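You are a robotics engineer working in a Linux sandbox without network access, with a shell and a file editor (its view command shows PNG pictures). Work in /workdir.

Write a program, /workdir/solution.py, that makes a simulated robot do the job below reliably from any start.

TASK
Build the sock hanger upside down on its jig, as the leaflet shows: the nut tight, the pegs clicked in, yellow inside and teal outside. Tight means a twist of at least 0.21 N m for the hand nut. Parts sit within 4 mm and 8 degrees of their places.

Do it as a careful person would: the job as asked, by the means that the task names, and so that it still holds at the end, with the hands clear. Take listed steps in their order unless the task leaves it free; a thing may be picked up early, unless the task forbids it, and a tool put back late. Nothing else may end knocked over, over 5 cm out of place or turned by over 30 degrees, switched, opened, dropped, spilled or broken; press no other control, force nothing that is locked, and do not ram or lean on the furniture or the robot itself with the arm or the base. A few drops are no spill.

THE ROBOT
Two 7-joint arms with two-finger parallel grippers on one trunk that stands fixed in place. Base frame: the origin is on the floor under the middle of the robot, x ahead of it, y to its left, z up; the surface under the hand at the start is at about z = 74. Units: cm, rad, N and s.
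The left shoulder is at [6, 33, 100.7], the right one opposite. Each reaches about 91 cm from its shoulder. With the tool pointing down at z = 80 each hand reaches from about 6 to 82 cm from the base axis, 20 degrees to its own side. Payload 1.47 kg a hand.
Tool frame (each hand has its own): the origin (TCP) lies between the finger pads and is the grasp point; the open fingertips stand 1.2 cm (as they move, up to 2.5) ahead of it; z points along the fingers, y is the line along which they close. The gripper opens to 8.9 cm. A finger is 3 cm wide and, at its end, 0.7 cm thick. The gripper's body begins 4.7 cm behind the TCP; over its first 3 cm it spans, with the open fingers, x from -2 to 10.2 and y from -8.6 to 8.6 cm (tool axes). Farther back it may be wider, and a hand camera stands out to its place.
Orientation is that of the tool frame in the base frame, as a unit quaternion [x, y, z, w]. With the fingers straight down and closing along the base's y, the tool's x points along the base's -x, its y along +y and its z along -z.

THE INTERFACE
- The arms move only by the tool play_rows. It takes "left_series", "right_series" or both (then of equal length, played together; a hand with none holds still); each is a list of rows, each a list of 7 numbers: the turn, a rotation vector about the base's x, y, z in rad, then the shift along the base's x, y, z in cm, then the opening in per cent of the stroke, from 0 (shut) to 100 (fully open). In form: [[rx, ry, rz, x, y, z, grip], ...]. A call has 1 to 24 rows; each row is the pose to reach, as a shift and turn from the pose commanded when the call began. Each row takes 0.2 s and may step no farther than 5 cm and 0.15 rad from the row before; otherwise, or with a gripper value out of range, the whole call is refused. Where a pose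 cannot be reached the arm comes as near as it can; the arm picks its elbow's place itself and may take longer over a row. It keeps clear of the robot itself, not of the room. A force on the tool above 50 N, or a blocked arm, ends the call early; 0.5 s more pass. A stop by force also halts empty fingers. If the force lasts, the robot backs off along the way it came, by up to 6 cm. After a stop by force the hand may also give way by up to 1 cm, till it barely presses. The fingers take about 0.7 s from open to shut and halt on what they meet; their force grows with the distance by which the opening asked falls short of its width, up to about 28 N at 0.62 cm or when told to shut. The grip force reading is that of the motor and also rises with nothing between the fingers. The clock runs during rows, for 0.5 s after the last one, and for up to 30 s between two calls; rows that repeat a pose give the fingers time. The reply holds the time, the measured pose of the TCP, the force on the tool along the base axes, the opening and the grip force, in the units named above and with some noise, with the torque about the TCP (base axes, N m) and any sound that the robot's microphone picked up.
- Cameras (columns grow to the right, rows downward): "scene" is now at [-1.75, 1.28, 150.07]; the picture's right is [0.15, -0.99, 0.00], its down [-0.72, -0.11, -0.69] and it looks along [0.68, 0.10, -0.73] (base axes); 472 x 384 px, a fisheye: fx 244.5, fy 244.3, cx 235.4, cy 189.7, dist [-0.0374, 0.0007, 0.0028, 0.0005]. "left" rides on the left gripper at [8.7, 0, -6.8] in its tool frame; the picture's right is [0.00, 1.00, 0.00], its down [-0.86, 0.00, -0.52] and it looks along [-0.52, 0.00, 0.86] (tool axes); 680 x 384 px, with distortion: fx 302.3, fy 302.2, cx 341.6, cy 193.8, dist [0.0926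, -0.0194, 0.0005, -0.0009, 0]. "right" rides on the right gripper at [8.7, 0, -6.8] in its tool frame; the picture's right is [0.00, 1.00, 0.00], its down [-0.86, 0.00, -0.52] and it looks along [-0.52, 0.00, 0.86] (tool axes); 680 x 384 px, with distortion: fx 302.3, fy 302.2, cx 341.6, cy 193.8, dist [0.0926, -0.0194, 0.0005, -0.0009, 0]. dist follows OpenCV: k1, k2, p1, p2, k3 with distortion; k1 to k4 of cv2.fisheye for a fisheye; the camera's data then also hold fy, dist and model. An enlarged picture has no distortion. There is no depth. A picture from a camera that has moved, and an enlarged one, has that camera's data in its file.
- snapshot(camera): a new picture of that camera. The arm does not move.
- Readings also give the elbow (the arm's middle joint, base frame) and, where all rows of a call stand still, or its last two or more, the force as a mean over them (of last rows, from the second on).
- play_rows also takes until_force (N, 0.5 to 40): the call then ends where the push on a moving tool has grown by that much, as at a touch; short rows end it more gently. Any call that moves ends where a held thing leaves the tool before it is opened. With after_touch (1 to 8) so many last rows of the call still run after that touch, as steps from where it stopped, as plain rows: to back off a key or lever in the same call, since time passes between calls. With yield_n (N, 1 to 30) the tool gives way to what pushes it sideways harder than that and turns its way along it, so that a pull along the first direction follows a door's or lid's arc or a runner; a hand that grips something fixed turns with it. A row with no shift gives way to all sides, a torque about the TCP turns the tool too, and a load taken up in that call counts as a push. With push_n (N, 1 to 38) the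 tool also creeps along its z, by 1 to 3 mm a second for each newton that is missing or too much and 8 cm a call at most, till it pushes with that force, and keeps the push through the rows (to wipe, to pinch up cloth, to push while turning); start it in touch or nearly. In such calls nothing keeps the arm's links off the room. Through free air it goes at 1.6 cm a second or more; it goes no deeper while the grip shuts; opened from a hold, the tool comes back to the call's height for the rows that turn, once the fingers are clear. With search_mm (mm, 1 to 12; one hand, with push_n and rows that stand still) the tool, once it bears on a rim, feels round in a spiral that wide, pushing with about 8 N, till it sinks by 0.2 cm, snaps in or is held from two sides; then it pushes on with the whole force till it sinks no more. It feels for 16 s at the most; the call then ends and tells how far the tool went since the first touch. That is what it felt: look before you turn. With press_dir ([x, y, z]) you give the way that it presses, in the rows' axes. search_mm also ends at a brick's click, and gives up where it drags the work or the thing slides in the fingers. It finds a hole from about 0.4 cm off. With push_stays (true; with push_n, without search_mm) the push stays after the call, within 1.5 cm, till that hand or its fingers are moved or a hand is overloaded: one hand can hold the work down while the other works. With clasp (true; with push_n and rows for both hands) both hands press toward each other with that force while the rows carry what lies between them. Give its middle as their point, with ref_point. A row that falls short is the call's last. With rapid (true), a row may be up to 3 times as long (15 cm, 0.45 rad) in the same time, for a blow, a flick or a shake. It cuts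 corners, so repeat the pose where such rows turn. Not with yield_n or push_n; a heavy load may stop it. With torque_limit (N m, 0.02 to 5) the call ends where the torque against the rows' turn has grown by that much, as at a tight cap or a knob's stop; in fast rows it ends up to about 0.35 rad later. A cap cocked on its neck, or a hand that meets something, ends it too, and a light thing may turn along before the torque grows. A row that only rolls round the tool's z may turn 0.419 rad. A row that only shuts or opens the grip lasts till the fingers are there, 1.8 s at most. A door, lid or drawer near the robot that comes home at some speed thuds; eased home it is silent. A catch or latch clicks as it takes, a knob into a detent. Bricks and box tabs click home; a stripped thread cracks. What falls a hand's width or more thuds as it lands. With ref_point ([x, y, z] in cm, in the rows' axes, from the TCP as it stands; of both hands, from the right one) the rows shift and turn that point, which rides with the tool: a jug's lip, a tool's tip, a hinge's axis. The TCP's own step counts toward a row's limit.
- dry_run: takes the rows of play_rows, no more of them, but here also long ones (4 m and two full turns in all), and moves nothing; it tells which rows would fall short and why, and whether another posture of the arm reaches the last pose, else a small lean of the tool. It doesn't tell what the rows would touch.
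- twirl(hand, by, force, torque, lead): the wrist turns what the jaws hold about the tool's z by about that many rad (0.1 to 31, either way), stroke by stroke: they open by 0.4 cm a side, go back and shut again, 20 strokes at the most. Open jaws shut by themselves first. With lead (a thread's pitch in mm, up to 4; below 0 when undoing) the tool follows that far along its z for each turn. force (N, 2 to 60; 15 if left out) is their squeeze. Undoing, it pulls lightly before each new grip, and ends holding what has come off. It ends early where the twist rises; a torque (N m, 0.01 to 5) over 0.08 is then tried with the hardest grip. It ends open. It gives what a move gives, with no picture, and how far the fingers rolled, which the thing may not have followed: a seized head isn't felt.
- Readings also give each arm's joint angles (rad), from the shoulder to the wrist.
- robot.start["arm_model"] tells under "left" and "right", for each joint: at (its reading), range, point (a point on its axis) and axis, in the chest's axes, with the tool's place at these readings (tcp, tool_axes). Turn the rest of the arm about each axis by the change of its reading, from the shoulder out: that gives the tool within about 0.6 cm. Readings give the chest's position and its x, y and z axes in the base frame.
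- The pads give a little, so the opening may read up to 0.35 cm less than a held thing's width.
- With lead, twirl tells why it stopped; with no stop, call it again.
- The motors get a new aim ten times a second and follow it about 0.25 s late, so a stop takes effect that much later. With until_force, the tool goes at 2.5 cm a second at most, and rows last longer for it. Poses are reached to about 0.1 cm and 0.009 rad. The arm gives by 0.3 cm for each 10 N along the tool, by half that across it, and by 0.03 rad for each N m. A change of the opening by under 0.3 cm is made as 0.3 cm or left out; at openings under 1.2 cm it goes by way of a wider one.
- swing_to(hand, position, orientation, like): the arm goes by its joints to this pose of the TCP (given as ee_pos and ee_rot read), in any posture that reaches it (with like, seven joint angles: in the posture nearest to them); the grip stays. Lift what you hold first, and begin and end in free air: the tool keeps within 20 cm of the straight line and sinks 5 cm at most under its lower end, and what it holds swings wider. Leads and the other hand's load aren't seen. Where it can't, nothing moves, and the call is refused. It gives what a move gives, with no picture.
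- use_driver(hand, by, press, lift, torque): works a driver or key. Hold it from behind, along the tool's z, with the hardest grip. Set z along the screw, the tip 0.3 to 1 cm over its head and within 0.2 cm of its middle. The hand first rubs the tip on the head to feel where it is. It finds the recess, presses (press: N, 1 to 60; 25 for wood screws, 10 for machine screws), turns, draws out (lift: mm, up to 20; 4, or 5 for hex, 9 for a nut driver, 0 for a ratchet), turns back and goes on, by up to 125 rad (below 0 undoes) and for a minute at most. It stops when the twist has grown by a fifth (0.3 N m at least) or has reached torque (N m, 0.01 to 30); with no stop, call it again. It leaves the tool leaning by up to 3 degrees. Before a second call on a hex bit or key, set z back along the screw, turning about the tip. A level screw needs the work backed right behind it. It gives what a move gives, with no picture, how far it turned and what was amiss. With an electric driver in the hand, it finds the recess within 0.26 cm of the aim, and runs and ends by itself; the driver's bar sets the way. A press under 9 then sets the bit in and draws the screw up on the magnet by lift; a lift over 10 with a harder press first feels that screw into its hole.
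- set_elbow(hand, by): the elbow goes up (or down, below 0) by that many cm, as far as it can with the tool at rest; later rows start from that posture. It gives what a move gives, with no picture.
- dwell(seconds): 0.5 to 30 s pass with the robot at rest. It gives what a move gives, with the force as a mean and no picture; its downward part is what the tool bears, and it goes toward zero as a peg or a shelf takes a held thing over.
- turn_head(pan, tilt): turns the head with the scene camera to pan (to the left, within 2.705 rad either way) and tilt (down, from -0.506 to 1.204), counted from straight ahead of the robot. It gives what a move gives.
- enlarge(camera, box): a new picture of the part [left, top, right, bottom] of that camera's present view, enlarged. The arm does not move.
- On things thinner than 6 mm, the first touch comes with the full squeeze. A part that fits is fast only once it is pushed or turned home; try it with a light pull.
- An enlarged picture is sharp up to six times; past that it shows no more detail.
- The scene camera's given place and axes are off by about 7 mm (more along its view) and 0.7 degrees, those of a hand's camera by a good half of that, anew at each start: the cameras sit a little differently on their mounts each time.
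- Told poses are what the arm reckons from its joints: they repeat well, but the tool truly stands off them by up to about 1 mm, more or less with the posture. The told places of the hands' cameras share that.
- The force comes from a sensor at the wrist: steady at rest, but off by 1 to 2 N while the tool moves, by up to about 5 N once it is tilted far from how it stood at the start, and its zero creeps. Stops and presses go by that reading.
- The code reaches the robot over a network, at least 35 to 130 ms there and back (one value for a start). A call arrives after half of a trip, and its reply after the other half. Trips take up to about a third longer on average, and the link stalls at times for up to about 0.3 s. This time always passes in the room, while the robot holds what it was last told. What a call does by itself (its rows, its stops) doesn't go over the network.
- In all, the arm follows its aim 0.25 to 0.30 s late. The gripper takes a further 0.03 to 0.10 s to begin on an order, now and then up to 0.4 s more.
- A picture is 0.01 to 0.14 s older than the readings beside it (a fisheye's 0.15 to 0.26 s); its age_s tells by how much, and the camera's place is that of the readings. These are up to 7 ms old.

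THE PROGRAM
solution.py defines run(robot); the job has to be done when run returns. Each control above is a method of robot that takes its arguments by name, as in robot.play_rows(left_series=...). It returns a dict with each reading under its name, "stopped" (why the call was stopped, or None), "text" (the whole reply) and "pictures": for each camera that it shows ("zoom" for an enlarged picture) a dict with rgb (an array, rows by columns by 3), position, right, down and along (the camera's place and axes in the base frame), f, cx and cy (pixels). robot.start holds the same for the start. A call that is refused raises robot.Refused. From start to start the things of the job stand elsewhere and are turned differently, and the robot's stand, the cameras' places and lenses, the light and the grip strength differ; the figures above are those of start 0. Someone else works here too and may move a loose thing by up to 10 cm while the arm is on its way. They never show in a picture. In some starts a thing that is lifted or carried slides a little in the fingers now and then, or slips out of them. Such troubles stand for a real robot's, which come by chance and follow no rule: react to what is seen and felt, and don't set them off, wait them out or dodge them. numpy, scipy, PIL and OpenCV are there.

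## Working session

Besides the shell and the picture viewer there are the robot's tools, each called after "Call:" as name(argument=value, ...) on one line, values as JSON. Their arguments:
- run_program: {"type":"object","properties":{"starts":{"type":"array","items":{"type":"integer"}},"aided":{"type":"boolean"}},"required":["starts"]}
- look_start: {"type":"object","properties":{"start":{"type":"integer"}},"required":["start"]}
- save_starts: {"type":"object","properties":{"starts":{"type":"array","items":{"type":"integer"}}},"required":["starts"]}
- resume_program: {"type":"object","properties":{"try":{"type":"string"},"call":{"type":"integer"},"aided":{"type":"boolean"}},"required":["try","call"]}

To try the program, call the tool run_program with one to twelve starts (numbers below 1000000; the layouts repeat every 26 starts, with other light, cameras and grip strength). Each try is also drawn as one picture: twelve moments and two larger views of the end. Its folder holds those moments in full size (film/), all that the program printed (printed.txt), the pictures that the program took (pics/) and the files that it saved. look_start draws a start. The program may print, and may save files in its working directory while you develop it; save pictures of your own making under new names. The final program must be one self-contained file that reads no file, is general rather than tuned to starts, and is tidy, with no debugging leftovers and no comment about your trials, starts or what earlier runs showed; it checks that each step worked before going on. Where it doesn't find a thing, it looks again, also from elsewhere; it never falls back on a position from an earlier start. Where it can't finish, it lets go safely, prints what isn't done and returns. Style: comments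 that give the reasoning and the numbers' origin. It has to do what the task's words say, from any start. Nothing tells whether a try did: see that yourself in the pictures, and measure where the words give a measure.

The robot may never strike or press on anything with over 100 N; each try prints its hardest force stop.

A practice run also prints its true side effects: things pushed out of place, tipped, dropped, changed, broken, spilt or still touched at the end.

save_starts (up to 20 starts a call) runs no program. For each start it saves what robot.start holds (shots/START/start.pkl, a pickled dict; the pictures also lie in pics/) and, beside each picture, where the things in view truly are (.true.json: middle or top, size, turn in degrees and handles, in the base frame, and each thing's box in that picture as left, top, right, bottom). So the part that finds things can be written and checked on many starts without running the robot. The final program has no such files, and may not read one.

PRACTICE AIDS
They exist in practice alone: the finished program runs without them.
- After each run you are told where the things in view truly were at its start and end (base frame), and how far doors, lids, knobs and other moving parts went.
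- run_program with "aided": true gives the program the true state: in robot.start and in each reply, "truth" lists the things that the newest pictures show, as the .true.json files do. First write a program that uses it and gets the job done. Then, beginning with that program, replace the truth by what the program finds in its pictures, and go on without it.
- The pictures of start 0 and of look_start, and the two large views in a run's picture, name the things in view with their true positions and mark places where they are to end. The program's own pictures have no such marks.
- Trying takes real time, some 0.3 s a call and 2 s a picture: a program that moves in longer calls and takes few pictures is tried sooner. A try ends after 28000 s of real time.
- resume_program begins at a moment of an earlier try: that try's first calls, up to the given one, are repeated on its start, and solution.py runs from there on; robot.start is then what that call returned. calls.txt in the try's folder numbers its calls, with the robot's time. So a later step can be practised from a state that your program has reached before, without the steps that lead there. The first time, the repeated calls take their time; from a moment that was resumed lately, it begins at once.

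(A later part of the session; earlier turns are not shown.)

```bash
cd /workdir && sed -n 330,670p src/i_job.py
```

```text
        """Goes down on the part, closes the fingers and draws it out; gives what went wrong, if anything."""
        grasp = plan.grasp
        if hand.feel(grasp.tool, 6):
            # A fingertip may graze the table, or the disc's plate where a bar under it rides on a pin.
            if distance(hand.pose, grasp.tool) > (PIN_HEIGHT if plan.part.kind is DISC else 0.35):
                return 'the fingers met something on their way'
            hand.move(shift(z=0.2) @ hand.pose)
        hand.grip(0)
        if not hand.holds(grasp.width):
            return f'the fingers closed to {hand.width:.1f} cm'
        hand.take_up(plan.part.kind, grasp.held, grasp.width)
        for pose in plan.way_out:
            if hand.move(pose, step=0.6, until_force=8):
                return 'it is caught' if hand.holds(grasp.width) else 'it slipped out of the fingers'
        return None

    # ---- putting it on
    def put(self, hand, target):
        """Brings what the hand holds over its place, aims by the camera, and sets it there."""
        bench, kind = self.bench, hand.kind
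        for _ in range(5):
            if target is None:
                raise Trouble(f'there is no place for the {kind.name} as it lies in the fingers')
            if not near(hand.pose, shift(z=HOVER[kind]) @ target.pose @ inverse(hand.held), 2.5, 0.25):
                self.go(hand, shift(z=HOVER[kind] + 3) @ target.pose @ inverse(hand.held))
            stopped = hand.move(shift(z=HOVER[kind]) @ target.pose @ inverse(hand.held), step=0.75, rest=1, until_force=8)
            if not hand.holds(hand.span):
                raise Trouble(f'the {kind.name} slipped out of the fingers')
            if stopped:
                raise Trouble(f'the {kind.name} met something over its place')
            view = hand.look()
            self.measure_hold(hand, view)
            view = view.behind(kind.at(view.tool @ hand.held))
            if target.seat is not None:
                spin = inverse(bench.seat(kind, target.seat)) @ target.pose
                hand.correct_height(view, bench.follow_hub(view))
                target = target._replace(pose=bench.seat(kind, target.seat) @ spin)
            if plan_put(bench, hand, kind, hand.held, [target]) is None:
                goals = seats(bench, kind, hand.shoulder)
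                target = plan_put(bench, hand, kind, hand.held, goals + rests(bench, kind), leads_on(bench, self.hands, kind, TIERS[0], lambda part: goals))
                continue
            place = self.aim_at_socket(view, kind, target) if kind in PEGS.values() and target.seat is not None else target.pose
            goal = place @ inverse(hand.held)
            print(' aim', (shift(z=HOVER[kind]) @ goal - hand.pose)[:3, 3].round(2), turn_between(hand.pose, goal).round(3), 'hub', bench.hub[:2, 3].round(2), round(np.degrees(heading(bench.hub)), 1), 'sag %.2f' % hand.sag)  # DEBUG
            if not near(hand.pose, shift(z=HOVER[kind]) @ goal, 1.0, 0.1):
                continue
            if self.set_down(hand, goal, target):
                return target
            hand.move(shift(z=HOVER[kind]) @ goal, step=0.6)
            if target.seat is None and not (kind in PEGS.values() and target.pose[2, 2] > 0.9):
                bench.bumps.append(Part(kind, target.pose).middle)
                bench.traces.append(bench.bumps[-1])
                raise Trouble(f'something lies where the {kind.name} was to rest')
        raise Trouble(f'the {kind.name} does not go on')

    def measure_hold(self, hand, view):
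        """How the part lies in the fingers: the pads fix it sideways, but it may slide and turn between them.

        Only a bar is long enough to show a millimetre of depth or a degree of tilt, so for the other parts
        those are taken to be as they were picked, unless they have plainly changed.
        """
        kind, pads, spans = hand.kind, view.tool @ shift(z=tip_ahead(hand.width) - 0.6), (0.6, 0.25, 0.1)
        expected, spread = view.tool @ hand.held, [0.4, 0.03, 0.25, 0.015, 0.08, 0.015]
        pose, shares = fit([view], kind.edges, expected, spread, spans, pads)
        if kind in PEGS.values() and shares[0] < 0.55:
            start = slip_between(self.bench.sighting(view, kind), kind, expected, pads)
            pose, shares = max((pose, shares), fit([view], kind.edges, start, spread, spans, pads), key=lambda fitted: fitted[1][0])
        change = inverse(pads) @ pose @ inverse(expected) @ pads
        print(' hold', change[:3, 3].round(2), turn_between(np.eye(4), change).round(3), shares.round(2), looks_like(view, kind, pose), hand.width)  # DEBUG
        if kind is not BAR and abs(change[2, 3]) < 0.25 and abs(change[0, 2]) < 0.06:
            pose, shares = fit([view], kind.edges, expected, [0.3, 0.03, 0.04, 0.01, 0.01, 0.01], spans, pads)
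            slide = (inverse(pads) @ pose @ inverse(expected) @ pads)[0, 3]
            print(' hold2 %.2f' % slide, shares.round(2))  # DEBUG
            if kind in PEGS.values() and abs(slide + 0.08) < 0.3:
                # Seen end on, a peg reads 0.08 cm short and scatters as much as its pick does, so the two are averaged.
                pose = shift(*pads[:3, 0] * (0.08 - slide) / 2) @ pose
        if shares[0] > 0.4:
            hand.take_up(kind, inverse(view.tool) @ pose, hand.span)

    def aim_at_socket(self, view, kind, target):
        """The peg's place by the socket's own ring and its bar's edges; a bar has a degree of play between the ribs."""
        bar, ring = self.bench.seat(BAR, target.seat), RINGS[kind.tint]
        view = view.behind(self.bench.hanger_pieces(DISC, NUT, *PEGS.values()))

        def edges(view, pose):
            outline = BAR.outline(view, pose)
            return [ring, outline.only(abs(outline.points[:, 0] - SOCKET[kind.tint]) < 3)]

        pose, shares = fit([view], edges, bar, [0.2, 0.3, 0, 0, 0, 0.01], (0.4, 0.2, 0.1), bar @ shift(SOCKET[kind.tint]))
        print(' socket', (inverse(target.pose) @ pose @ inverse(bar) @ target.pose)[:3, 3].round(2), shares.round(2))  # DEBUG
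        if shares.max() < 0.4 and view.shows(carry(bar, ring.points)).mean() > 0.5:
            raise Trouble('the socket is not where it should be')
        return pose @ inverse(bar) @ target.pose if shares.max() > 0.4 else target.pose

    def set_down(self, hand, goal, target):
        """Lowers the held part till the tool is at the goal; tells whether it got there."""
        kind, seated = hand.kind, target.seat is not None
        # How far over its place the part can first touch: a bar the pin's top, the disc and the nut the stud's, a peg the hole's rim.
        free = {BAR: PIN_HEIGHT * seated, DISC: (STUD_HEIGHT - BAR_HEIGHT) * seated,
                NUT: (STUD_HEIGHT - BAR_HEIGHT - DISC_HEIGHT) * seated}.get(kind, PEG_PLUG * (target.pose[2, 2] > 0.9))
        hand.move(shift(z=max(free, 0.7) + 0.5) @ goal, step=1.0)
        zero, hand.clicked = hand.force, False
        # The nut comes down most slowly: its thread takes hold with a jerk that can shake the hanger.
        hand.feel(shift(z=-0.15 if free else -0.6) @ goal, 3, step=0.1 if seated and kind is NUT else 0.25)
        print(' down %.2f' % hand.above(goal), hand.force, hand.reply.get('heard'))  # DEBUG
        if not hand.holds(hand.span):
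            return False
        if seated and kind is NUT:                   # it sinks 0.4 cm over the stud's tip before the thread takes it
            return 0.5 < hand.above(goal) < free - 0.2 or self.caught(hand, zero)
        if hand.above(goal) > max(free, 0.7) + 0.4:
            return False
        if seated and kind in PEGS.values():
            return self.click_in(hand, goal, zero)
        if hand.above(goal) > 0.25 and free:
            hand.play([hand.pose] * 2, push_n=6, search_mm=4, press_dir=[0, 0, -1])
            print(' search %.2f' % hand.above(goal), hand.reply.get(f'the {hand.side} tool went since the first touch'), (hand.reply['stopped'] or '')[28:90])  # DEBUG
        return (hand.above(goal) < 0.25 or not free) and hand.holds(hand.span)

    @staticmethod
    def caught(hand, zero):
        """Whether the held part is fast on the hanger, which weighs 2.5 N and would follow it out of the jig; if so it is set back."""
        start = hand.pose
        hand.move(shift(z=0.6) @ start, step=0.15, rest=3)
        print(' caught?', (hand.force - zero).round(2))  # DEBUG
        if hand.force[2] > zero[2] - 0.8:
            return False
        hand.move(start, step=0.15)
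        return True

    def click_in(self, hand, goal, zero):
        """Presses a peg that touches its bar home, and tells whether it clicked.

        Under 13 N a plug that has entered sinks by 0.15 cm or more, and one on the socket's rim does not sink at all.
        That one may still slip in as the load comes off; else it is set on a little aside. A sliding search would spin the hub.
        """
        for peck in PECKS:
            aim = shift(*peck @ np.array([np.cross(goal[:3, 1], UP), goal[:3, 1]])) @ goal
            if any(peck):
                hand.play([shift(z=0.35) @ hand.pose, shift(z=hand.above(goal) + 0.35) @ aim])
                hand.feel(shift(z=-0.15) @ aim, 3, step=0.25)
                print(' peck %.2f' % hand.above(goal), peck)  # DEBUG
            touch = hand.above(goal)
            if touch < 0.15 and not hand.clicked or not hand.holds(hand.span):
                return False                         # it has missed the bar
            for force in (13, 3):
                if hand.above(goal) > touch - 0.1 and not hand.clicked:
                    self.push(hand, aim, zero, force, touch)
            if hand.clicked or hand.above(goal) < touch - 0.1:
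                self.push(hand, aim, zero, CLICK_LIMIT, touch)
                self.push(hand, aim, zero, 3, touch)
                return hand.clicked or self.caught(hand, zero)
        return False

    @staticmethod
    def push(hand, aim, zero, force, touch):
        """Brings the load on a peg to this force, unless it clicks, or sinks by the plug's whole length without a click.

        Arm and pads give by 0.3 to 0.5 cm for 10 N and creep sideways; each step aims anew, and yields to a side load.
        """
        aside = (hand.pose - aim)[:2, 3] / 2
        for _ in range(12):
            load = hand.force - zero
            if abs(force - load[2]) < 2.5 or force > load[2] and (hand.clicked or hand.above(aim) < touch - PEG_PLUG):
                break
            aside = np.clip(aside + 0.012 * load[:2], -0.25, 0.25)
            depth = np.clip((0.05 if load[2] < 20 else 0.032) * (force - load[2]), -1.0, 0.7 if load[2] < 5 else 0.45)
            hand.play([shift(*aside, hand.above(aim) - depth * part) @ aim for part in (0.5, 1, 1, 1)])
            print('  push %.2f' % hand.above(aim), (hand.force - zero).round(1), (hand.pose - aim)[:2, 3].round(2), hand.reply.get('heard') or '', hand.reply['stopped'] or '')  # DEBUG

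    def release(self, hand, opening=None):
        if not hand.opening:
            hand.grip(opening or release_opening(hand.pose, hand.span))
        hand.take_up(None)
        if tips_over(hand.pose):
            hand.move(hand.pose @ shift(z=-3), step=1.0)
        hand.move(shift(z=6) @ hand.pose, step=1.5, rest=1)

    def place(self, hand, target):
        """Puts what the hand holds on its seat, or on a resting place, and checks that it is there."""
        bench, kind = self.bench, hand.kind
        target = self.put(hand, target)
        grip, held = hand.pose, hand.held
        self.release(hand)
        view = hand.look()
        if target.seat is None:
            bench.lay(Part(kind, target.pose))
            bench.traces.append(target.pose[:3, 3])
            bench.scan(view)
            return
        bench.filled[kind].add(target.seat)
        hand.correct_height(view, bench.follow_hub(view))
        if kind is NUT:
            self.screw_on(hand, grip, held)
            return
        print(' after', looks_like(view, kind, bench.seat(kind, target.seat)), bench.hub[:2, 3].round(2), round(np.degrees(heading(bench.hub)), 1), 'sag %.2f' % hand.sag, 'swing', np.degrees(bench.swing).round(1))  # DEBUG
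        if not looks_like(view, kind, bench.seat(kind, target.seat)):
            view = self.look_at(carry(bench.seat(kind, target.seat), kind.face), 26)
            if view:
                bench.follow_hub(view)
                bench.confirm(view, kind, target.seat)
        if target.seat not in bench.filled[kind]:
            raise Trouble(f'the {kind.name} did not stay on')

    def tidy(self):
        """After a trouble: lays down a part that is still held, to be taken anew, and notes where one was lost."""
        bench = self.bench
        for hand in self.hands:
            for attempt in range(3):
                if hand.kind and hand.holds(hand.span):
                    with contextlib.suppress(Trouble):
                        hand.feel(shift(z=3) @ hand.pose, 5)
                        targets = ([] if attempt == 1 else rests(bench, hand.kind)) + clearings(bench, hand.kind, hand.pose @ hand.held)
                        self.place(hand, plan_put(bench, hand, hand.kind, hand.held, targets))
            if hand.kind:
                bench.traces.append((hand.pose @ hand.held)[:3, 3])
                with contextlib.suppress(Trouble):
                    if hand.holds(hand.span):        # no place would do, so it goes down on whatever is beneath
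                        hand.feel(shift(z=TABLE - hand.pose[2, 3]) @ hand.pose, 3)
                        self.release(hand)
                hand.take_up(None)

    # ---- the nut
    def steady(self, hand):
        """The hub would spin with the nut, so this hand holds the end of a bar, leaning out of the turning hand's way."""
        bench, centre = self.bench, self.bench.jig[:3, 3]
        turning = [Drum(centre, 12, JIG_TOP + 10.3, JIG_TOP + 45), Drum(centre, 7.5, JIG_TOP + 3.3, JIG_TOP + 10.3)]
        ways = []
        for bar in bench.fitted(BAR):
            grasp = grasps(bar, 2.6)
            slack = np.minimum(hand.slack(grasp.tool), hand.slack(grasp.tool @ shift(z=-APPROACH)))
            costs = grasp.cost + shun_cost(grasp.tool, self.shunned) - 2 * unit(bar.middle - centre) @ unit(hand.shoulder - self.other(hand).shoulder)
            ways += [(costs[k], bar, grasp.tool[k]) for k in np.flatnonzero((slack > 2) & (abs(grasp.opening - 2.9) < 0.01))]
        for _, bar, tool in sorted(ways, key=lambda way: way[0]):
            path = tool @ shifts(np.linspace(-APPROACH, 0, 3)[:, None] * UP)
            if hand.room(path, 2.9, bench.solids(but=bar)).min() > 0 and hand.room(path, 2.9, turning).min() > 0.5:
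                hand.opening, hand.parked = 2.9, False
                hand.travel(path[0], bench.solids() + turning)
                blocked = hand.feel(tool, 5)
                if not blocked:
                    hand.grip(0)
                if blocked or not hand.holds(BAR_WIDTH):
                    self.shunned.append(tool)
                    hand.grip(2.9)
                    hand.move(path[0])
                    raise Trouble('the hanger could not be held')
                return path[0], turning
        raise Trouble('no bar can be held')

    @contextlib.contextmanager
    def at_nut(self, hand, grip, held):
        """For as long as this lasts, the other hand holds the hanger and this one is round the nut, with the tool at grip."""
        other = self.other(hand)
        for _ in range(4):
            if not near(hand.pose, shift(z=6) @ grip, 1, 0.1):
                hand.opening = NUT_WIDTH + 2.4
                self.go(hand, shift(z=6) @ grip)
            try:
                back, turning = self.steady(other)
                break
            except Trouble as trouble:
                print('Trouble:', trouble)
                self.park(other, [Drum(grip[:3, 3], 12, JIG_TOP + 10.3, JIG_TOP + 45)])
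                hand.grip(NUT_WIDTH + 2.4)
                hand.feel(grip, 6)
                hand.grip(0)                         # this sets a hub that has tilted back into the jig
                self.release(hand, NUT_WIDTH + 2.4)
                self.inspect(NUT)
        else:
            raise DeadEnd('the hanger cannot be held, so the nut cannot be turned')
        try:
            hand.move(grip, step=1.0)
            hand.take_up(NUT, held, NUT_WIDTH)
            yield Wrench(hand)
        except Trouble:
            self.bench.filled[NUT].clear()
            raise
        finally:
            other.grip(2.9)
            other.move(back)
            self.park(other, turning)

    def screw_on(self, hand, grip, held):
        """Screws the nut tight, which was let go on the stud's tip with the tool at grip.

        The jerk with which the thread takes hold may have thrown a bar off its pin; then the nut comes off again.
        """
        with self.at_nut(hand, grip, held) as wrench:
            wrench.tighten()
            grip = shift(z=hand.above(grip)) @ grip
            self.release(hand)
        self.inspect(NUT)
        if self.bench.lacking(BAR):
            with self.at_nut(hand, grip, held) as wrench:
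                wrench.take_off(NUT_RUN, 'a bar has left its pin')

    # ---- the whole
    def assemble(self):
        """Fits part after part in the leaflet's order; a part may go by a resting place, and a few tries may fail."""
        bench, order, troubles = self.bench, list(NEEDED), 0
        for _ in range(TRIES):
            kind = next((kind for kind in order if bench.lacking(kind)), None)
            if kind is None:
                return
            if kind is BAR and bench.filled[DISC]:
                kind = DISC                          # it has to come off again first
            try:
                self.place(*self.pick(kind))
                if not bench.lacking(kind) and NEEDED[kind] > 1:
                    self.inspect(kind)
            except Trouble as trouble:
                troubles, bench.upset = troubles + 1, True
                if isinstance(trouble, Stuck) and kind is PEGS['yellow'] is not order[-1]:
                    order[-2:] = order[:-3:-1]       # the teal pegs in the rack may be what hides it or is in the way
                elif isinstance(trouble, DeadEnd) or troubles > TROUBLES:
                    raise
                print('Trouble:', trouble)
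                self.tidy()
                self.inspect(kind)
                if not isinstance(trouble, Stuck):
                    self.search(lambda: len(bench.supply(kind)) >= bench.lacking(kind))
                    for peg in [part for part in bench.loose if part.kind is kind and kind in PEGS.values()]:
                        self.study(peg)
        raise DeadEnd('it took too many tries')

    def build(self):
        try:
            self.survey()
            self.assemble()
            print('The sock hanger is built.')
        except Exception as trouble:                 # whatever it is, the hands still have to let go and draw back
            print(__import__('traceback').format_exc()[-900:])  # DEBUG
            self.tidy()
            lacking = {kind.name: self.bench.lacking(kind) if self.bench else count for kind, count in NEEDED.items()}
            print(f'Not finished: {trouble}. Still to be fitted:', ', '.join(f'{count} x {name}' for name, count in lacking.items() if count))
        for hand in self.hands:
            with contextlib.suppress(Trouble):
                self.park(hand)


def run(robot):
    Job(robot).build()
```

```bash
cd /workdir && cp -r src my/src_048 && cat > final.sh <<'EOF'
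#!/bin/bash
cd /workdir; cat src/[a-m]_*.py > lib.py; grep -v '# DEBUG' lib.py > solution.py; python3 -m py_compile solution.py && wc -l solution.py && md5sum solution.py
EOF
chmod +x final.sh && ./final.sh && grep -n "print(\|open(\|pickle\|truth\|import " solution.py && cat src/e_jig.py src/f_stray.py
```

```text
2450 solution.py
773d4e74f8fd3c9fbae54b49847772b0  solution.py
6:import contextlib
7:import copy
8:import functools
9:import itertools
10:from collections import namedtuple
12:import cv2
13:import numpy as np
14:from scipy.ndimage import gaussian_filter1d, map_coordinates
15:from scipy.spatial.transform import Rotation
1932:            print('No picture from there:', trouble)
2371:                print('Trouble:', trouble)
2426:                print('Trouble:', trouble)
2439:            print('The sock hanger is built.')
2443:            print(f'Not finished: {trouble}. Still to be fitted:', ', '.join(f'{count} x {name}' for name, count in lacking.items() if count))
# ---------------------------------------------------------------- finding the jig and the leaflet
def ring_mean(image, inner, outer):
    """The mean of an image over a ring round each cell; radii in cells."""
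    reach = np.linalg.norm(sheet((0, 0, 0), outer, 1), axis=-1)
    kernel = ((reach >= inner) & (reach <= outer)).astype(np.float32)
    return cv2.filter2D(image, -1, kernel / kernel.sum(), borderType=cv2.BORDER_CONSTANT)


def spot_hub(view):
    """The hub is the blue spot with wood all round it; the disc and the leaflet's drawings have none."""
    cell, points = 0.5, sheet((55, 0, JIG_TOP + 0.5), 70, 0.5)
    blue, wood = (view.plan(view.tint(name), points)[0] for name in ('blue', 'wood'))
    score = ring_mean(blue, 0, HUB_RADIUS / cell) * ring_mean(wood, 6.5 / cell, 14 / cell)
    if score.max() < 0.35:
        return None
    return np.r_[points.reshape(-1, 3)[score.argmax(), :2], JIG_TOP]


def leaflet_face(across, up):
    """Points of the leaflet's printed face, across from its middle and up its slope."""
    slope = unit(np.array([LEAFLET_SETBACK, 0, LEAFLET_HEIGHT]))
    return np.asarray(across)[..., None] * [0, 1, 0] + np.asarray(up)[..., None] * slope


def leaflet_edges(view, pose):
    """Its foot and the lower part of its sides, where the green table lies behind them."""
    half, mix = LEAFLET_WIDTH / 2, (-2.0, 1.6, 0)
    return [Edge.straight(leaflet_face(-half, 0), leaflet_face(half, 0), leaflet_face(0, -1), mix, 0.5)] + [
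        Edge.straight(leaflet_face(side * half, 1), leaflet_face(side * half, 14), (0, side, 0), mix, 0.4) for side in (-1, 1)]


def spot_leaflet(view, hub):
    """Tries places behind the jig for the one with table all round the face's lower half and none on it."""
    half = LEAFLET_WIDTH / 2
    table = np.where(view.cover([hub + JIG_RADIUS * 1.05 * spokes(24)]) > 0, 0.5, view.tint('table'))

    def border(offset):
        sides = [leaflet_face(np.full(8, side * (half + offset)), np.linspace(1.5, 12, 8)) for side in (-1, 1)]
        return np.vstack([leaflet_face(np.linspace(1 - half, half - 1, 22), np.full(22, -offset))] + sides)

    best = np.array([hub[0] + 22, hub[1], 0.0])
    for step, counts in ((1.5, (12, 14, 10)), (0.5, (4, 4, 4))):
        trials = best + grid(*[np.arange(-count, count + 1) for count in counts]) * [step, step, step / 25]
        poses = np.tile(shift(z=TABLE), (len(trials), 1, 1))
        poses[:, :2, 3], poses[:, :3, :3] = trials[:, :2], Rotation.from_rotvec(trials[:, 2:] * UP).as_matrix()
        score = sum(np.sign(offset) * view.read(table, carry(poses, border(offset * step))).mean(1) for offset in (-2, -0.7, 0.7, 2)) / 2
        best = trials[score.argmax()]
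    return poses[score.argmax()] if score.max() > 0.15 else None


HUB_RIM = Edge.circle((0, 0, 0), HUB_RADIUS, (1, 0, 0), 72)
JIG_RIM = Edge.circle((0, 0, 0), JIG_RADIUS, (-3, 3, 0), 160)


def rims(view, pose):
    """The edge of the jig's opening, and that of its plate where the plate's side is turned away."""
    outward = ((carry(pose, JIG_RIM.points) - view.eye) * (JIG_RIM.outward @ pose[:3, :3].T)).sum(1) > 0
    return [edge.only(view.shows(carry(pose, edge.points))) for edge in (HUB_RIM, JIG_RIM.only(outward))]


def hub_heading(view, centre):
    """The heading of one of the six pins: pins and ribs are the only places where the blue plate is not plain."""
    marks = np.vstack([grid([3.8, 4.0, 4.2, 4.4], [-0.9, -0.7, 0.7, 0.9], [0.3, 0.6, 0.9]),
                       barrel(0.3, 0.4, PIN_HEIGHT - 0.15, 12) + PIN_CIRCLE * X])
    angles = np.arange(720) * np.pi / 360
    blue = cv2.GaussianBlur(view.logs[2], (0, 0), 0.04 * view.focal[0] / np.linalg.norm(view.eye - centre))
    steep = np.hypot(*np.gradient(blue)) * cv2.erode((view.tint('blue') > 0.5).astype(np.float32), np.ones((7, 7)))
    score = view.read(steep, carry(shift(*centre) @ turns(angles[:, None] * UP), marks)).mean(1)
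    return angles[gaussian_filter1d(score.reshape(6, 120).sum(0), 3, mode='wrap').argmax()]




# ---------------------------------------------------------------- finding a peg that has been dropped
# It may lie or lean on anything, or stand in a hole again, so its pose is found from several pictures together.
class Sighting:
    """A picture, as to a peg of one colour: under and over are the view less what could hide one under and over the jig's top."""

    def __init__(self, under, over, colour):
        self.under, self.over, self.colour = under, over, colour

    def view(self, part):
        return self.under if part.middle[2] < JIG_TOP else self.over

    def patches(self):
        """The patches of that colour, largest first, each as the points where its lines of sight meet the table."""
        cell, points = 0.2, ground(self.over, TABLE, 0.2)
        count, labels = cv2.connectedComponents(cv2.dilate(np.uint8(self.over.plan(self.colour, points)[0] > 0.5), np.ones((3, 3))))
        patches = [points[labels == label] for label in range(1, count)]
        return sorted((patch for patch in patches if len(patch) * cell ** 2 > 3), key=len, reverse=True)      # cm2; a whole peg covers 10

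    def score(self, spines):
        """For each row of points along a peg: 1 for one with the colour, -1 for one that plainly lacks it, -2 for colour round them."""
        view, axes = self.over, unit(spines[:, -1:] - spines[:, :1])
        pixels = view.project(spines)
        colour = view.sample(self.colour, pixels)
        hidden = np.where(spines[..., 2] < JIG_TOP, view.sample(self.under.hidden, pixels), view.sample(view.hidden, pixels))
        aside = 1.3 * unit(np.cross(axes, spines[:, :1] - view.eye))
        around = np.hstack([spines[:, 1::3] + aside, spines[:, 1::3] - aside, spines[:, :1] - 0.8 * axes, spines[:, -1:] + 0.8 * axes])
        return (colour - (1 - colour) * (1 - hidden) * view.inside(pixels)).sum(1) - 2 * view.read(self.colour, around).sum(1)

    def overlap(self, part):
        """What the part's shape shares with the patch round it, over what either takes up; and the share of it that is in sight."""
        view = self.view(part)
        shape = view.cover(part.pieces())
        patch = self.colour * cv2.dilate(shape, np.ones((2 * pixels_for(view, part.middle, 1.0) + 1,) * 2))
        shown = shape * np.maximum(1 - view.hidden, self.colour)
        whole = PEG_HEIGHT * PEG_THICK * (view.focal[0] / np.linalg.norm(part.middle - view.eye)) ** 2
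        return np.minimum(shown, patch).sum() / max(np.maximum(shown, patch).sum(), 1), shown.sum() / whole


def unrest(spines, solids, holes):
    """For each row of points along a peg, by how many cm it is sunk into things, or has a half that neither they nor a hole bear."""
    gaps = clearance(spines, solids)
    unborne = np.maximum(gaps.reshape(len(gaps), 2, -1).min(-1) - 0.9, 0).sum(1)
    off_hole = np.linalg.norm(spines[:, [0, -1], None] - holes, axis=-1).min((1, 2)) - 0.6
    return np.maximum(0.5 - gaps[:, 2:-2], 0).sum(1) + np.clip(off_hole, 0, unborne)


def guess_spine(sightings, patch, solids, holes):
    """Points along a peg: random lines through the last picture's patch are tried, and the best varied less and less."""
    eye, random, count = sightings[-1].over.eye, np.random.default_rng(0), 8000
    rays = (patch[random.integers(len(patch), size=count)] - eye) / (TABLE - eye[2])
    axes = unit(random.normal(size=(count, 3)) * [1, 1, 0.5])
    middles = eye + rays * (TABLE + 0.6 + 11 * random.random((count, 1)) ** 2 - eye[2]) + axes * random.uniform(-3, 3, (count, 1))
    for spread in (0.6, 0.5, 0.4, 0.3, 0.2, 0.15, 0.1, 0.05, 0):
        spines = middles[:, None] + axes[:, None] * np.linspace(-0.45, 0.45, 12)[:, None] * PEG_HEIGHT
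        scores = sum(sighting.score(spines) for sighting in sightings) - 3 * unrest(spines, solids, holes)
        best = np.tile(np.argsort(-scores)[:50], 30)
        noise = spread * random.normal(size=(3, len(best), 3)) * (np.arange(len(best)) >= 50)[:, None]
        sight = unit(middles[best] - eye)            # a picture tells least along its line of sight
        middles, axes = middles[best] + noise[0] / 2 + 2 * noise[2, :, :1] * sight, unit(axes[best] + noise[1] / 5 + noise[2, :, 1:2] / 2 * sight)
    return spines[best[0]]


def flat_poses(kind, spine, eye, level):
    """The poses of a peg that lies on this level and looks from the eye as this spine does: flat or on a lever, either way round."""
    first, last = (eye + (end - eye) * (level + PEG_THICK / 2 - eye[2]) / (end - eye)[2] for end in spine[[0, -1]])
    return [kind.resting((first + last) / 2, turn(z=np.arctan2(way[1], way[0]) - np.arctan2(lie[1, 2], lie[0, 2])) @ lie, level)
            for way in (last - first, first - last) for lie in kind.lies[::2]]


def spot_stray(sightings, kind, patch, solids, holes):
    """The peg that makes this patch in the last picture, or None.

    Most pegs come to lie on something level, so a freely fitted pose has to agree a tenth better with the pictures.
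    Earlier pictures that disagree are out of date, and those from much farther off would only blur the fit.
    """
    def agreement(part):
        return sum(shared * min(1, 2 * shown) for shared, shown in (sighting.overlap(part) for sighting in sightings))

    def best_of(poses, spread):
        parts = sorted((Part(kind, pose @ shift(z=along)) for pose in poses for along in (-0.7, 0, 0.7)), key=agreement)[-5:]
        for part in parts:
            frame = part.pose @ shift(*kind.middle) if spread[2] else shift(*part.middle)
            part.pose, _ = fit([sighting.view(part) for sighting in sightings], kind.edges, part.pose, spread, (0.6, 0.25, 0.12), frame)
        return max(parts, key=agreement, default=None)

    eye, spine = sightings[-1].over.eye, guess_spine(sightings, patch, solids, holes)
    middle, axis = spine.mean(0), unit(spine[-1] - spine[0])
    sightings = [old for old in sightings if np.linalg.norm(old.over.eye - middle) < max(36, np.linalg.norm(eye - middle) + 12)]
    frame = shift(*middle) @ turn(z=np.arctan2(axis[1], axis[0])) @ turn(y=np.arccos(axis[2]))
    free = best_of([frame @ turn(x=end) @ turn(z=roll) @ shift(*-kind.middle) for end in (0, np.pi) for roll in np.arange(4) * np.pi / 4],
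                   [0.3, 0.3, 0.4, 0.06, 0.06, 0.3])
    flat = best_of([pose for level in (TABLE, TABLE + RACK_SIZE[2], JIG_TOP) for pose in flat_poses(kind, spine, eye, level)
                    if unrest(carry(pose, kind.spine)[None], solids, holes)[0] < 0.4], [0.5, 0.5, 0, 0, 0, 0.15])
    part = flat if flat and agreement(flat) > 0.9 * agreement(free) else free
    print('  stray', len(sightings), part.middle.round(2), part.pose[2, :3].round(2), 'flat %.2f free %.2f' % (agreement(flat) if flat else 0, agreement(free)), np.round([s.overlap(part) for s in sightings], 2).tolist())  # DEBUG
    shared, shown = np.transpose([sighting.overlap(part) for sighting in sightings])
    if shared[-1] > 0.5 and shown[-1] > 0.25 and (shared[shown > 0.25] > 0.4).all():
        return Part(kind, part.pose, np.linalg.norm(part.middle - eye))
    return spot_stray(sightings[1:], kind, patch, solids, holes) if len(sightings) > 1 else None


def slip_between(sighting, kind, pose, pads):
    """Roughly the pose of a held peg that has slid or turned far between the pads."""
    slips = grid(np.linspace(-1.8, 1.8, 13), np.linspace(-1.2, 1.2, 9), np.linspace(-0.9, 0.9, 19))
    poses = pads @ shifts(slips[:, :2] @ np.array([X, UP])) @ turns(slips[:, 2:] * Y) @ inverse(pads) @ pose
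    return poses[(sighting.score(carry(poses, kind.spine)) - abs(slips) @ [0.3, 0.3, 1.0]).argmax()]
```

```bash
cd /workdir && cat src/f_spot.py
```

```text
# ---------------------------------------------------------------- finding the loose parts in a picture
def ground(view, level, cell):
    """Points on a level, as far as the picture is sharp enough there."""
    height = view.eye[2] - level
    ahead = view.pose[:3, 2] * height / max(-view.pose[2, 2], 0.7)
    return sheet([*(view.eye + ahead)[:2], level], min(1.5 * height, 42), cell)


def peaks(score, least, apart):
    """The places of a score's highest values, at least so many cells apart."""
    found = []
    tops = np.argwhere((score >= least) & (score == cv2.dilate(score, np.ones((5, 5)))))
    for cell in sorted(map(tuple, tops), key=lambda cell: -score[cell]):
        if all(np.hypot(cell[0] - other[0], cell[1] - other[1]) > apart for other in found):
            found.append(cell)
    return found


def likeness(view, kind, pose):
    """About 1 if the picture has the part's colour, or a bar's ends, rings and hole, where this pose puts them; -1 if it has not."""
    if kind is BAR:
        return bar_score(view, pose[None])[0] - 0.35
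    points = carry(pose, kind.face)
    shown = view.shows(points)
    return 2 * view.read(view.tint(kind.tint), points[shown]).mean() - 1 if shown.mean() > 0.25 else 0.0


def looks_like(view, kind, pose):
    return likeness(view, kind, pose) > 0.2


def pixels_for(view, point, length):
    return max(1, round(length * view.focal[0] / np.linalg.norm(point - view.eye)))


def plainly_missing(view, kind, pose):
    """Glare may bleach a face and a pose may be off, so the colour has to be lacking up to 0.8 cm round the whole shape."""
    if kind is BAR:
        return likeness(view, kind, pose) < -0.6
    shape, width = view.cover(kind.at(pose)), 2 * pixels_for(view, pose[:3, 3], 0.8) + 1
    colour = (view.tint(kind.tint) > 0.5) * cv2.dilate(shape, np.ones((width, width))) * (1 - view.hidden)
    return view.shows(carry(pose, kind.face)).mean() > 0.5 and colour.sum() < 0.08 * (shape * (1 - view.hidden)).sum()


def settle(view, kind, pose, span):
    """Fits a part that rests on something level; gives it, or None if it is not there."""
    middle = carry(pose, [kind.middle])[0]
    spin = 0 if kind in (DISC, NUT) else 0.2
    pose, shares = fit([view], kind.edges, pose, [span, span, 0, 0, 0, spin], (span, span / 2.5, 0.12), shift(*middle))
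    return Part(kind, pose, np.linalg.norm(middle - view.eye)) if shares[0] > 0.4 and looks_like(view, kind, pose) else None


def spot_round(view, kind, level):
    """The disc or the nut: a spot of its colour and size, with none of that colour round it."""
    cell, radius = 0.3, kind.high[0]
    points = ground(view, level + (0.4 if kind is DISC else 0.9), cell)
    tint, shown = view.plan(view.tint(kind.tint), points)
    shown = shown.astype(np.float32)
    share = ring_mean(shown, 0, radius / cell)
    score = ring_mean(tint * shown, 0, radius / cell) / np.maximum(share, 0.55) - 2 * ring_mean(tint * shown, radius / cell + 1, radius / cell + 5)
    parts = [settle(view, kind, kind.resting(points[cell], np.eye(4), level), 0.8) for cell in peaks(score, 0.5, 2 * radius / cell)[:2]]
    return [part for part in parts if part]


def whiteness(view):
    """Bright and not green: the bars stand out in it from the green table, and from the wood, which has little blue."""
    if 'white' not in view.channels:
        view.channels['white'] = view.logs[0] + view.logs[2] - view.logs[1]
    return view.channels['white']


def ridges(view, level):
    """White strips as long as a bar and darker on both sides all along: their middles and headings, best first."""
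    cell = 0.3
    points = ground(view, level + BAR_HEIGHT / 2, cell)
    white, shown = view.plan(whiteness(view), points)
    size, length = white.shape[::-1], round(10.5 / cell)
    best, headings = np.zeros(white.shape, np.float32), np.zeros(white.shape)
    for angle in np.arange(36) * np.pi / 36:
        # In the turned plan, a strip with this heading runs down the columns; closing along them fills its holes.
        spin = cv2.getRotationMatrix2D(((size[0] - 1) / 2,) * 2, -np.degrees(angle), 1.0)
        seen = cv2.blur(cv2.warpAffine(shown.astype(np.float32), spin, size), (1, 3)) > 0.99
        strip = cv2.blur(cv2.warpAffine(white, spin, size), (3, 3))
        filled = np.where(seen, cv2.morphologyEx(strip, cv2.MORPH_CLOSE, np.ones((9, 1))), np.nan)
        strip = np.where(seen, strip, np.nan)
        sides = [np.fmin(np.roll(strip, 5 * side, 1), np.roll(strip, 8 * side, 1)) for side in (-1, 1)]
        ridge = filled - np.fmax(*sides)
        known = np.isfinite(ridge)
        share = cv2.blur(known.astype(np.float32), (1, length))
        score = cv2.erode(np.where(known, ridge, 9).astype(np.float32), np.ones((length, 1))) * share * (share > 0.55)
        score = cv2.warpAffine(score, spin, size, flags=cv2.INTER_NEAREST | cv2.WARP_INVERSE_MAP)
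        headings[score > best] = angle
        best = np.maximum(best, score)
    red, _, blue = view.logs
    neutral = abs(cv2.medianBlur(view.plan(red - blue, points)[0], 3)) < 0.4
    return [(points[cell], headings[cell]) for cell in peaks(best * cv2.dilate(neutral.astype(np.float32), np.ones((3, 3))), 0.1, 6)]


def readings(view, channel, poses, points, rise=0.0):
    """A channel at the points of each pose, raised by so much; not a number where the picture does not show them."""
    points = carry(poses, points) + rise * UP
    return np.where(view.shows(points), view.read(channel, points), np.nan)


def end_score(view, poses):
    """For each pose of a bar, up to 0.25 for each end with something darker beyond it; what is hidden does not count."""
    white, half = whiteness(view), BAR_HEIGHT / 2
    face = np.fmax.reduce(readings(view, white, poses, grid([1.5, 3, 4.5, 7.5, 9, 10.5], [0], [-half]), half), -1)
    # Seen aslant, the bar's own end hides one of the two places beyond it, so the darker one counts.
    beyond = np.minimum(*[readings(view, white, poses, grid([BAR_FROM - 0.7, BAR_TO + 0.7], [0], [-half]), rise) for rise in (half, -half)])
    return np.nansum(np.tanh((face[:, None] - beyond) / 0.25) - 0.5, -1) / 2


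def mark_score(view, poses):
    """For each pose of a bar, up to 0.5 for each ring and the hole that it turns to the camera, and -1 for one that is missing."""
    red, green, blue = view.logs

    def mark(channel, x, radius, z=0.0):
        beside = np.array([x - 1.1, x - 0.9] if x else [0.9, 1.1])[:, None] * X + z * UP
        ring, plain = (readings(view, channel, poses, points).mean(-1) for points in (radius * spokes(8) + [x, 0, z], beside))
        return np.tanh((ring - plain) / 0.25)

    hole = mark(-green, 0, 0.2) - 1.5 * np.maximum(mark(green - red, 0, 0.4) - 0.3, 0)        # dark, and without the teal ring
    marks = np.array([mark(red - blue, SOCKET['yellow'], 0.4), mark(green - red, SOCKET['teal'], 0.4), hole, mark(-green, 0, 0.2, -BAR_HEIGHT)])
    facing = (unit(view.eye - poses[:, :3, 3]) * poses[:, :3, 2]).sum(-1)
    shown = [(facing > 0.35) | (poses[:, 2, 2] > 0.7)] * 3 + [facing < -0.35]
    return np.nansum(np.where(shown, np.minimum(marks - 0.5, 2 * marks - 1), 0), 0)


def strip_score(view, poses):
    """For each pose of a bar, 1 if its whole upper side is evenly white, more than what lies beside it, and -2 if none is."""
    white, spine = whiteness(view), line((BAR_FROM + 0.3, 0, -BAR_HEIGHT / 2), (BAR_TO - 0.3, 0, -BAR_HEIGHT / 2), 0.5)
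    face, aside = readings(view, white, poses, spine, BAR_WIDTH / 2), np.cross(UP, poses[:, :3, 0])
    sides = [np.fmin(*[readings(view, white, shifts(side * far * aside) @ poses, spine) for far in (1.3, 2.4)]) for side in (-1, 1)]
    least = np.fmax(np.fmax(*sides), np.fmax.reduce(face, -1, keepdims=True) - 0.4)
    return np.nansum(np.clip((face - least) / 0.04 - 2, -2, 1), -1) / len(spine)


def bar_score(view, poses):
    """For each pose, how plainly a bar is there: by its marks, or, as one that has rolled may show none, by its shape."""
    return end_score(view, poses) + (mark_score if poses[0, 2, 2] > 0.7 else strip_score)(view, poses)


def bar_lies(centre):
    """For a frame in a bar's middle with x along it, its poses on each of its sides and either way round; upright ones first."""
    return np.array([centre @ turn(z=end) @ lie @ shift(*-BAR.middle) for lie in BAR.lies for end in (0, np.pi)])


def slide_bar(view, poses, least):
    """Tries a bar at these poses slid along by up to 7 cm, and a little across and askew; gives it, or None.

    The marks then tell which side of a rolled bar is up; where they do not, it stays as it was thought to be.
    """
    trials = grid(np.arange(-7, 7.1, 0.2), [-0.5, -0.25, 0, 0.25, 0.5], [-0.05, 0, 0.05])
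    frame = shift(*Part(BAR, poses[0]).middle) @ turn(z=heading(poses[0]))
    poses = np.vstack([frame @ shifts(trials * [1, 1, 0]) @ turns(trials[:, 2:] * UP) @ inverse(frame) @ pose for pose in poses])
    score = bar_score(view, poses)
    part = settle(view, BAR, poses[score.argmax()], 0.45) if score.max() > least else None
    if part and not part.upright:
        lies = np.array([part.pose, *bar_lies(part.pose @ shift(*BAR.middle))])
        part.pose = lies[(mark_score(view, lies) + 0.3 * (np.arange(len(lies)) == 0)).argmax()]
    return part


def stands_out(view, part):
    """Any pale strip might pass for a rolled bar: it has to be near, with table or wood beside it and not on it."""
    ground, spine = np.maximum(view.tint('table'), view.tint('wood')), carry(part.pose, BAR.spine)
    spine = spine[view.shows(spine)] + BAR_WIDTH / 2 * UP
    tints = np.array([view.read(ground, spine + aside * np.cross(UP, part.pose[:3, 0])) for aside in (0, -1.7, -3.5, 1.7, 3.5)])
    return part.range < 45 and len(spine) > 0 and (tints[0] > 0.9).mean() < 0.25 and tints[1:].mean(1).reshape(2, 2).max(1).min() > 0.35


def spot_bars(view, level, rolled):
    """The bars that lie upright, and if asked for those that have rolled."""
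    parts = []
    for point, angle in ridges(view, level)[:16]:
        if clearance(point[None], [solid for part in parts for solid in part.solids()])[0] > 0.5:
            lies = bar_lies(shift(*point) @ turn(z=angle))
            part = slide_bar(view, lies[:2], 0.85)
            if part is None and rolled:
                part = slide_bar(view, lies[2:3], 0.5)
                part = part and slide_bar(view, [part.pose], 0.8)        # a half hidden strip's middle may be far off
                part = part if part and stands_out(view, part) else None
            parts += [part] if part else []
    return parts


def rack_slots():
    """Each hole of the rack in its frame, with the colour of its peg."""
    return [(shift(i * RACK_PITCH[0], j * RACK_PITCH[1]), 'yellow' if j < 0 else 'teal') for j in (-1.5, -0.5, 0.5, 1.5) for i in (-1, 0, 1)]


def spot_rack(view, slots):
    """The likeliest pose of the rack, from those pegs that are still in it and from its board, and the share of them seen there."""
    cell = 0.3
    points = ground(view, PEG_IN_RACK, cell)
    stands = {}
    for name in PEGS:
        tint = view.tint(name)
        layers = [view.plan(tint, points + z * UP) for z in (2.0, 3.2, 4.4, 5.6, 6.8)]
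        stands[name] = cv2.blur(np.mean([layer * shown for layer, shown in layers], 0) ** 2, (3, 3))
    table, shown = view.plan(view.tint('table'), points + (TABLE + RACK_SIZE[2] - PEG_IN_RACK) * UP)
    table = cv2.blur(np.where(shown, table, 0.5).astype(np.float32), (3, 3))
    board = grid([-1, -0.5, 0, 0.5, 1], [-1, 1], [0]), grid([-1, 1], [-0.6, 0, 0.6], [0])
    terms = [(stands[name], slot[:3, 3], 1.0) for slot, name in slots]
    terms += [(table, point * (np.array(RACK_SIZE) / 2 + offset), 0.1 * np.sign(offset)) for point in np.vstack(board) for offset in (-0.7, 1.5)]
    reach = round(13 / cell)
    likely = sum(stands.values()) > 0.4
    if not likely.any():
        return None, 0.0
    low, high = np.maximum(np.argwhere(likely).min(0) - reach, 0), np.argwhere(likely).max(0) + reach
    high = np.minimum(high, len(points))
    padded = {id(image): np.pad(image, reach) for image, _, _ in terms}
    best = (-np.inf, None)
    for angle in np.arange(120) * np.pi / 60:
        score = 0
        for image, point, weight in terms:
            row, column = np.round(carry(turn(z=angle), [point])[0, :2] / cell).astype(int) + reach
            score = score + weight * padded[id(image)][low[0] + row:high[0] + row, low[1] + column:high[1] + column]
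        if score.max() > best[0]:
            best = score.max(), shift(*points[tuple(low + np.unravel_index(score.argmax(), score.shape))]) @ turn(z=angle)
    return best[1], np.mean([looks_like(view, PEGS[name], best[1] @ slot) for slot, name in slots])


def spot_again(view, part):
    """A known part as this picture shows it, or None."""
    return slide_bar(view, [part.pose], 0.55) if part.kind is BAR and not part.upright else settle(view, part.kind, part.pose, 0.7)


def spot(view, kind, level, upset):
    """The parts of a kind that lie on a level; upset tells whether one may have been dropped or knocked over."""
    return spot_bars(view, level, upset) if kind is BAR else spot_round(view, kind, level)
```

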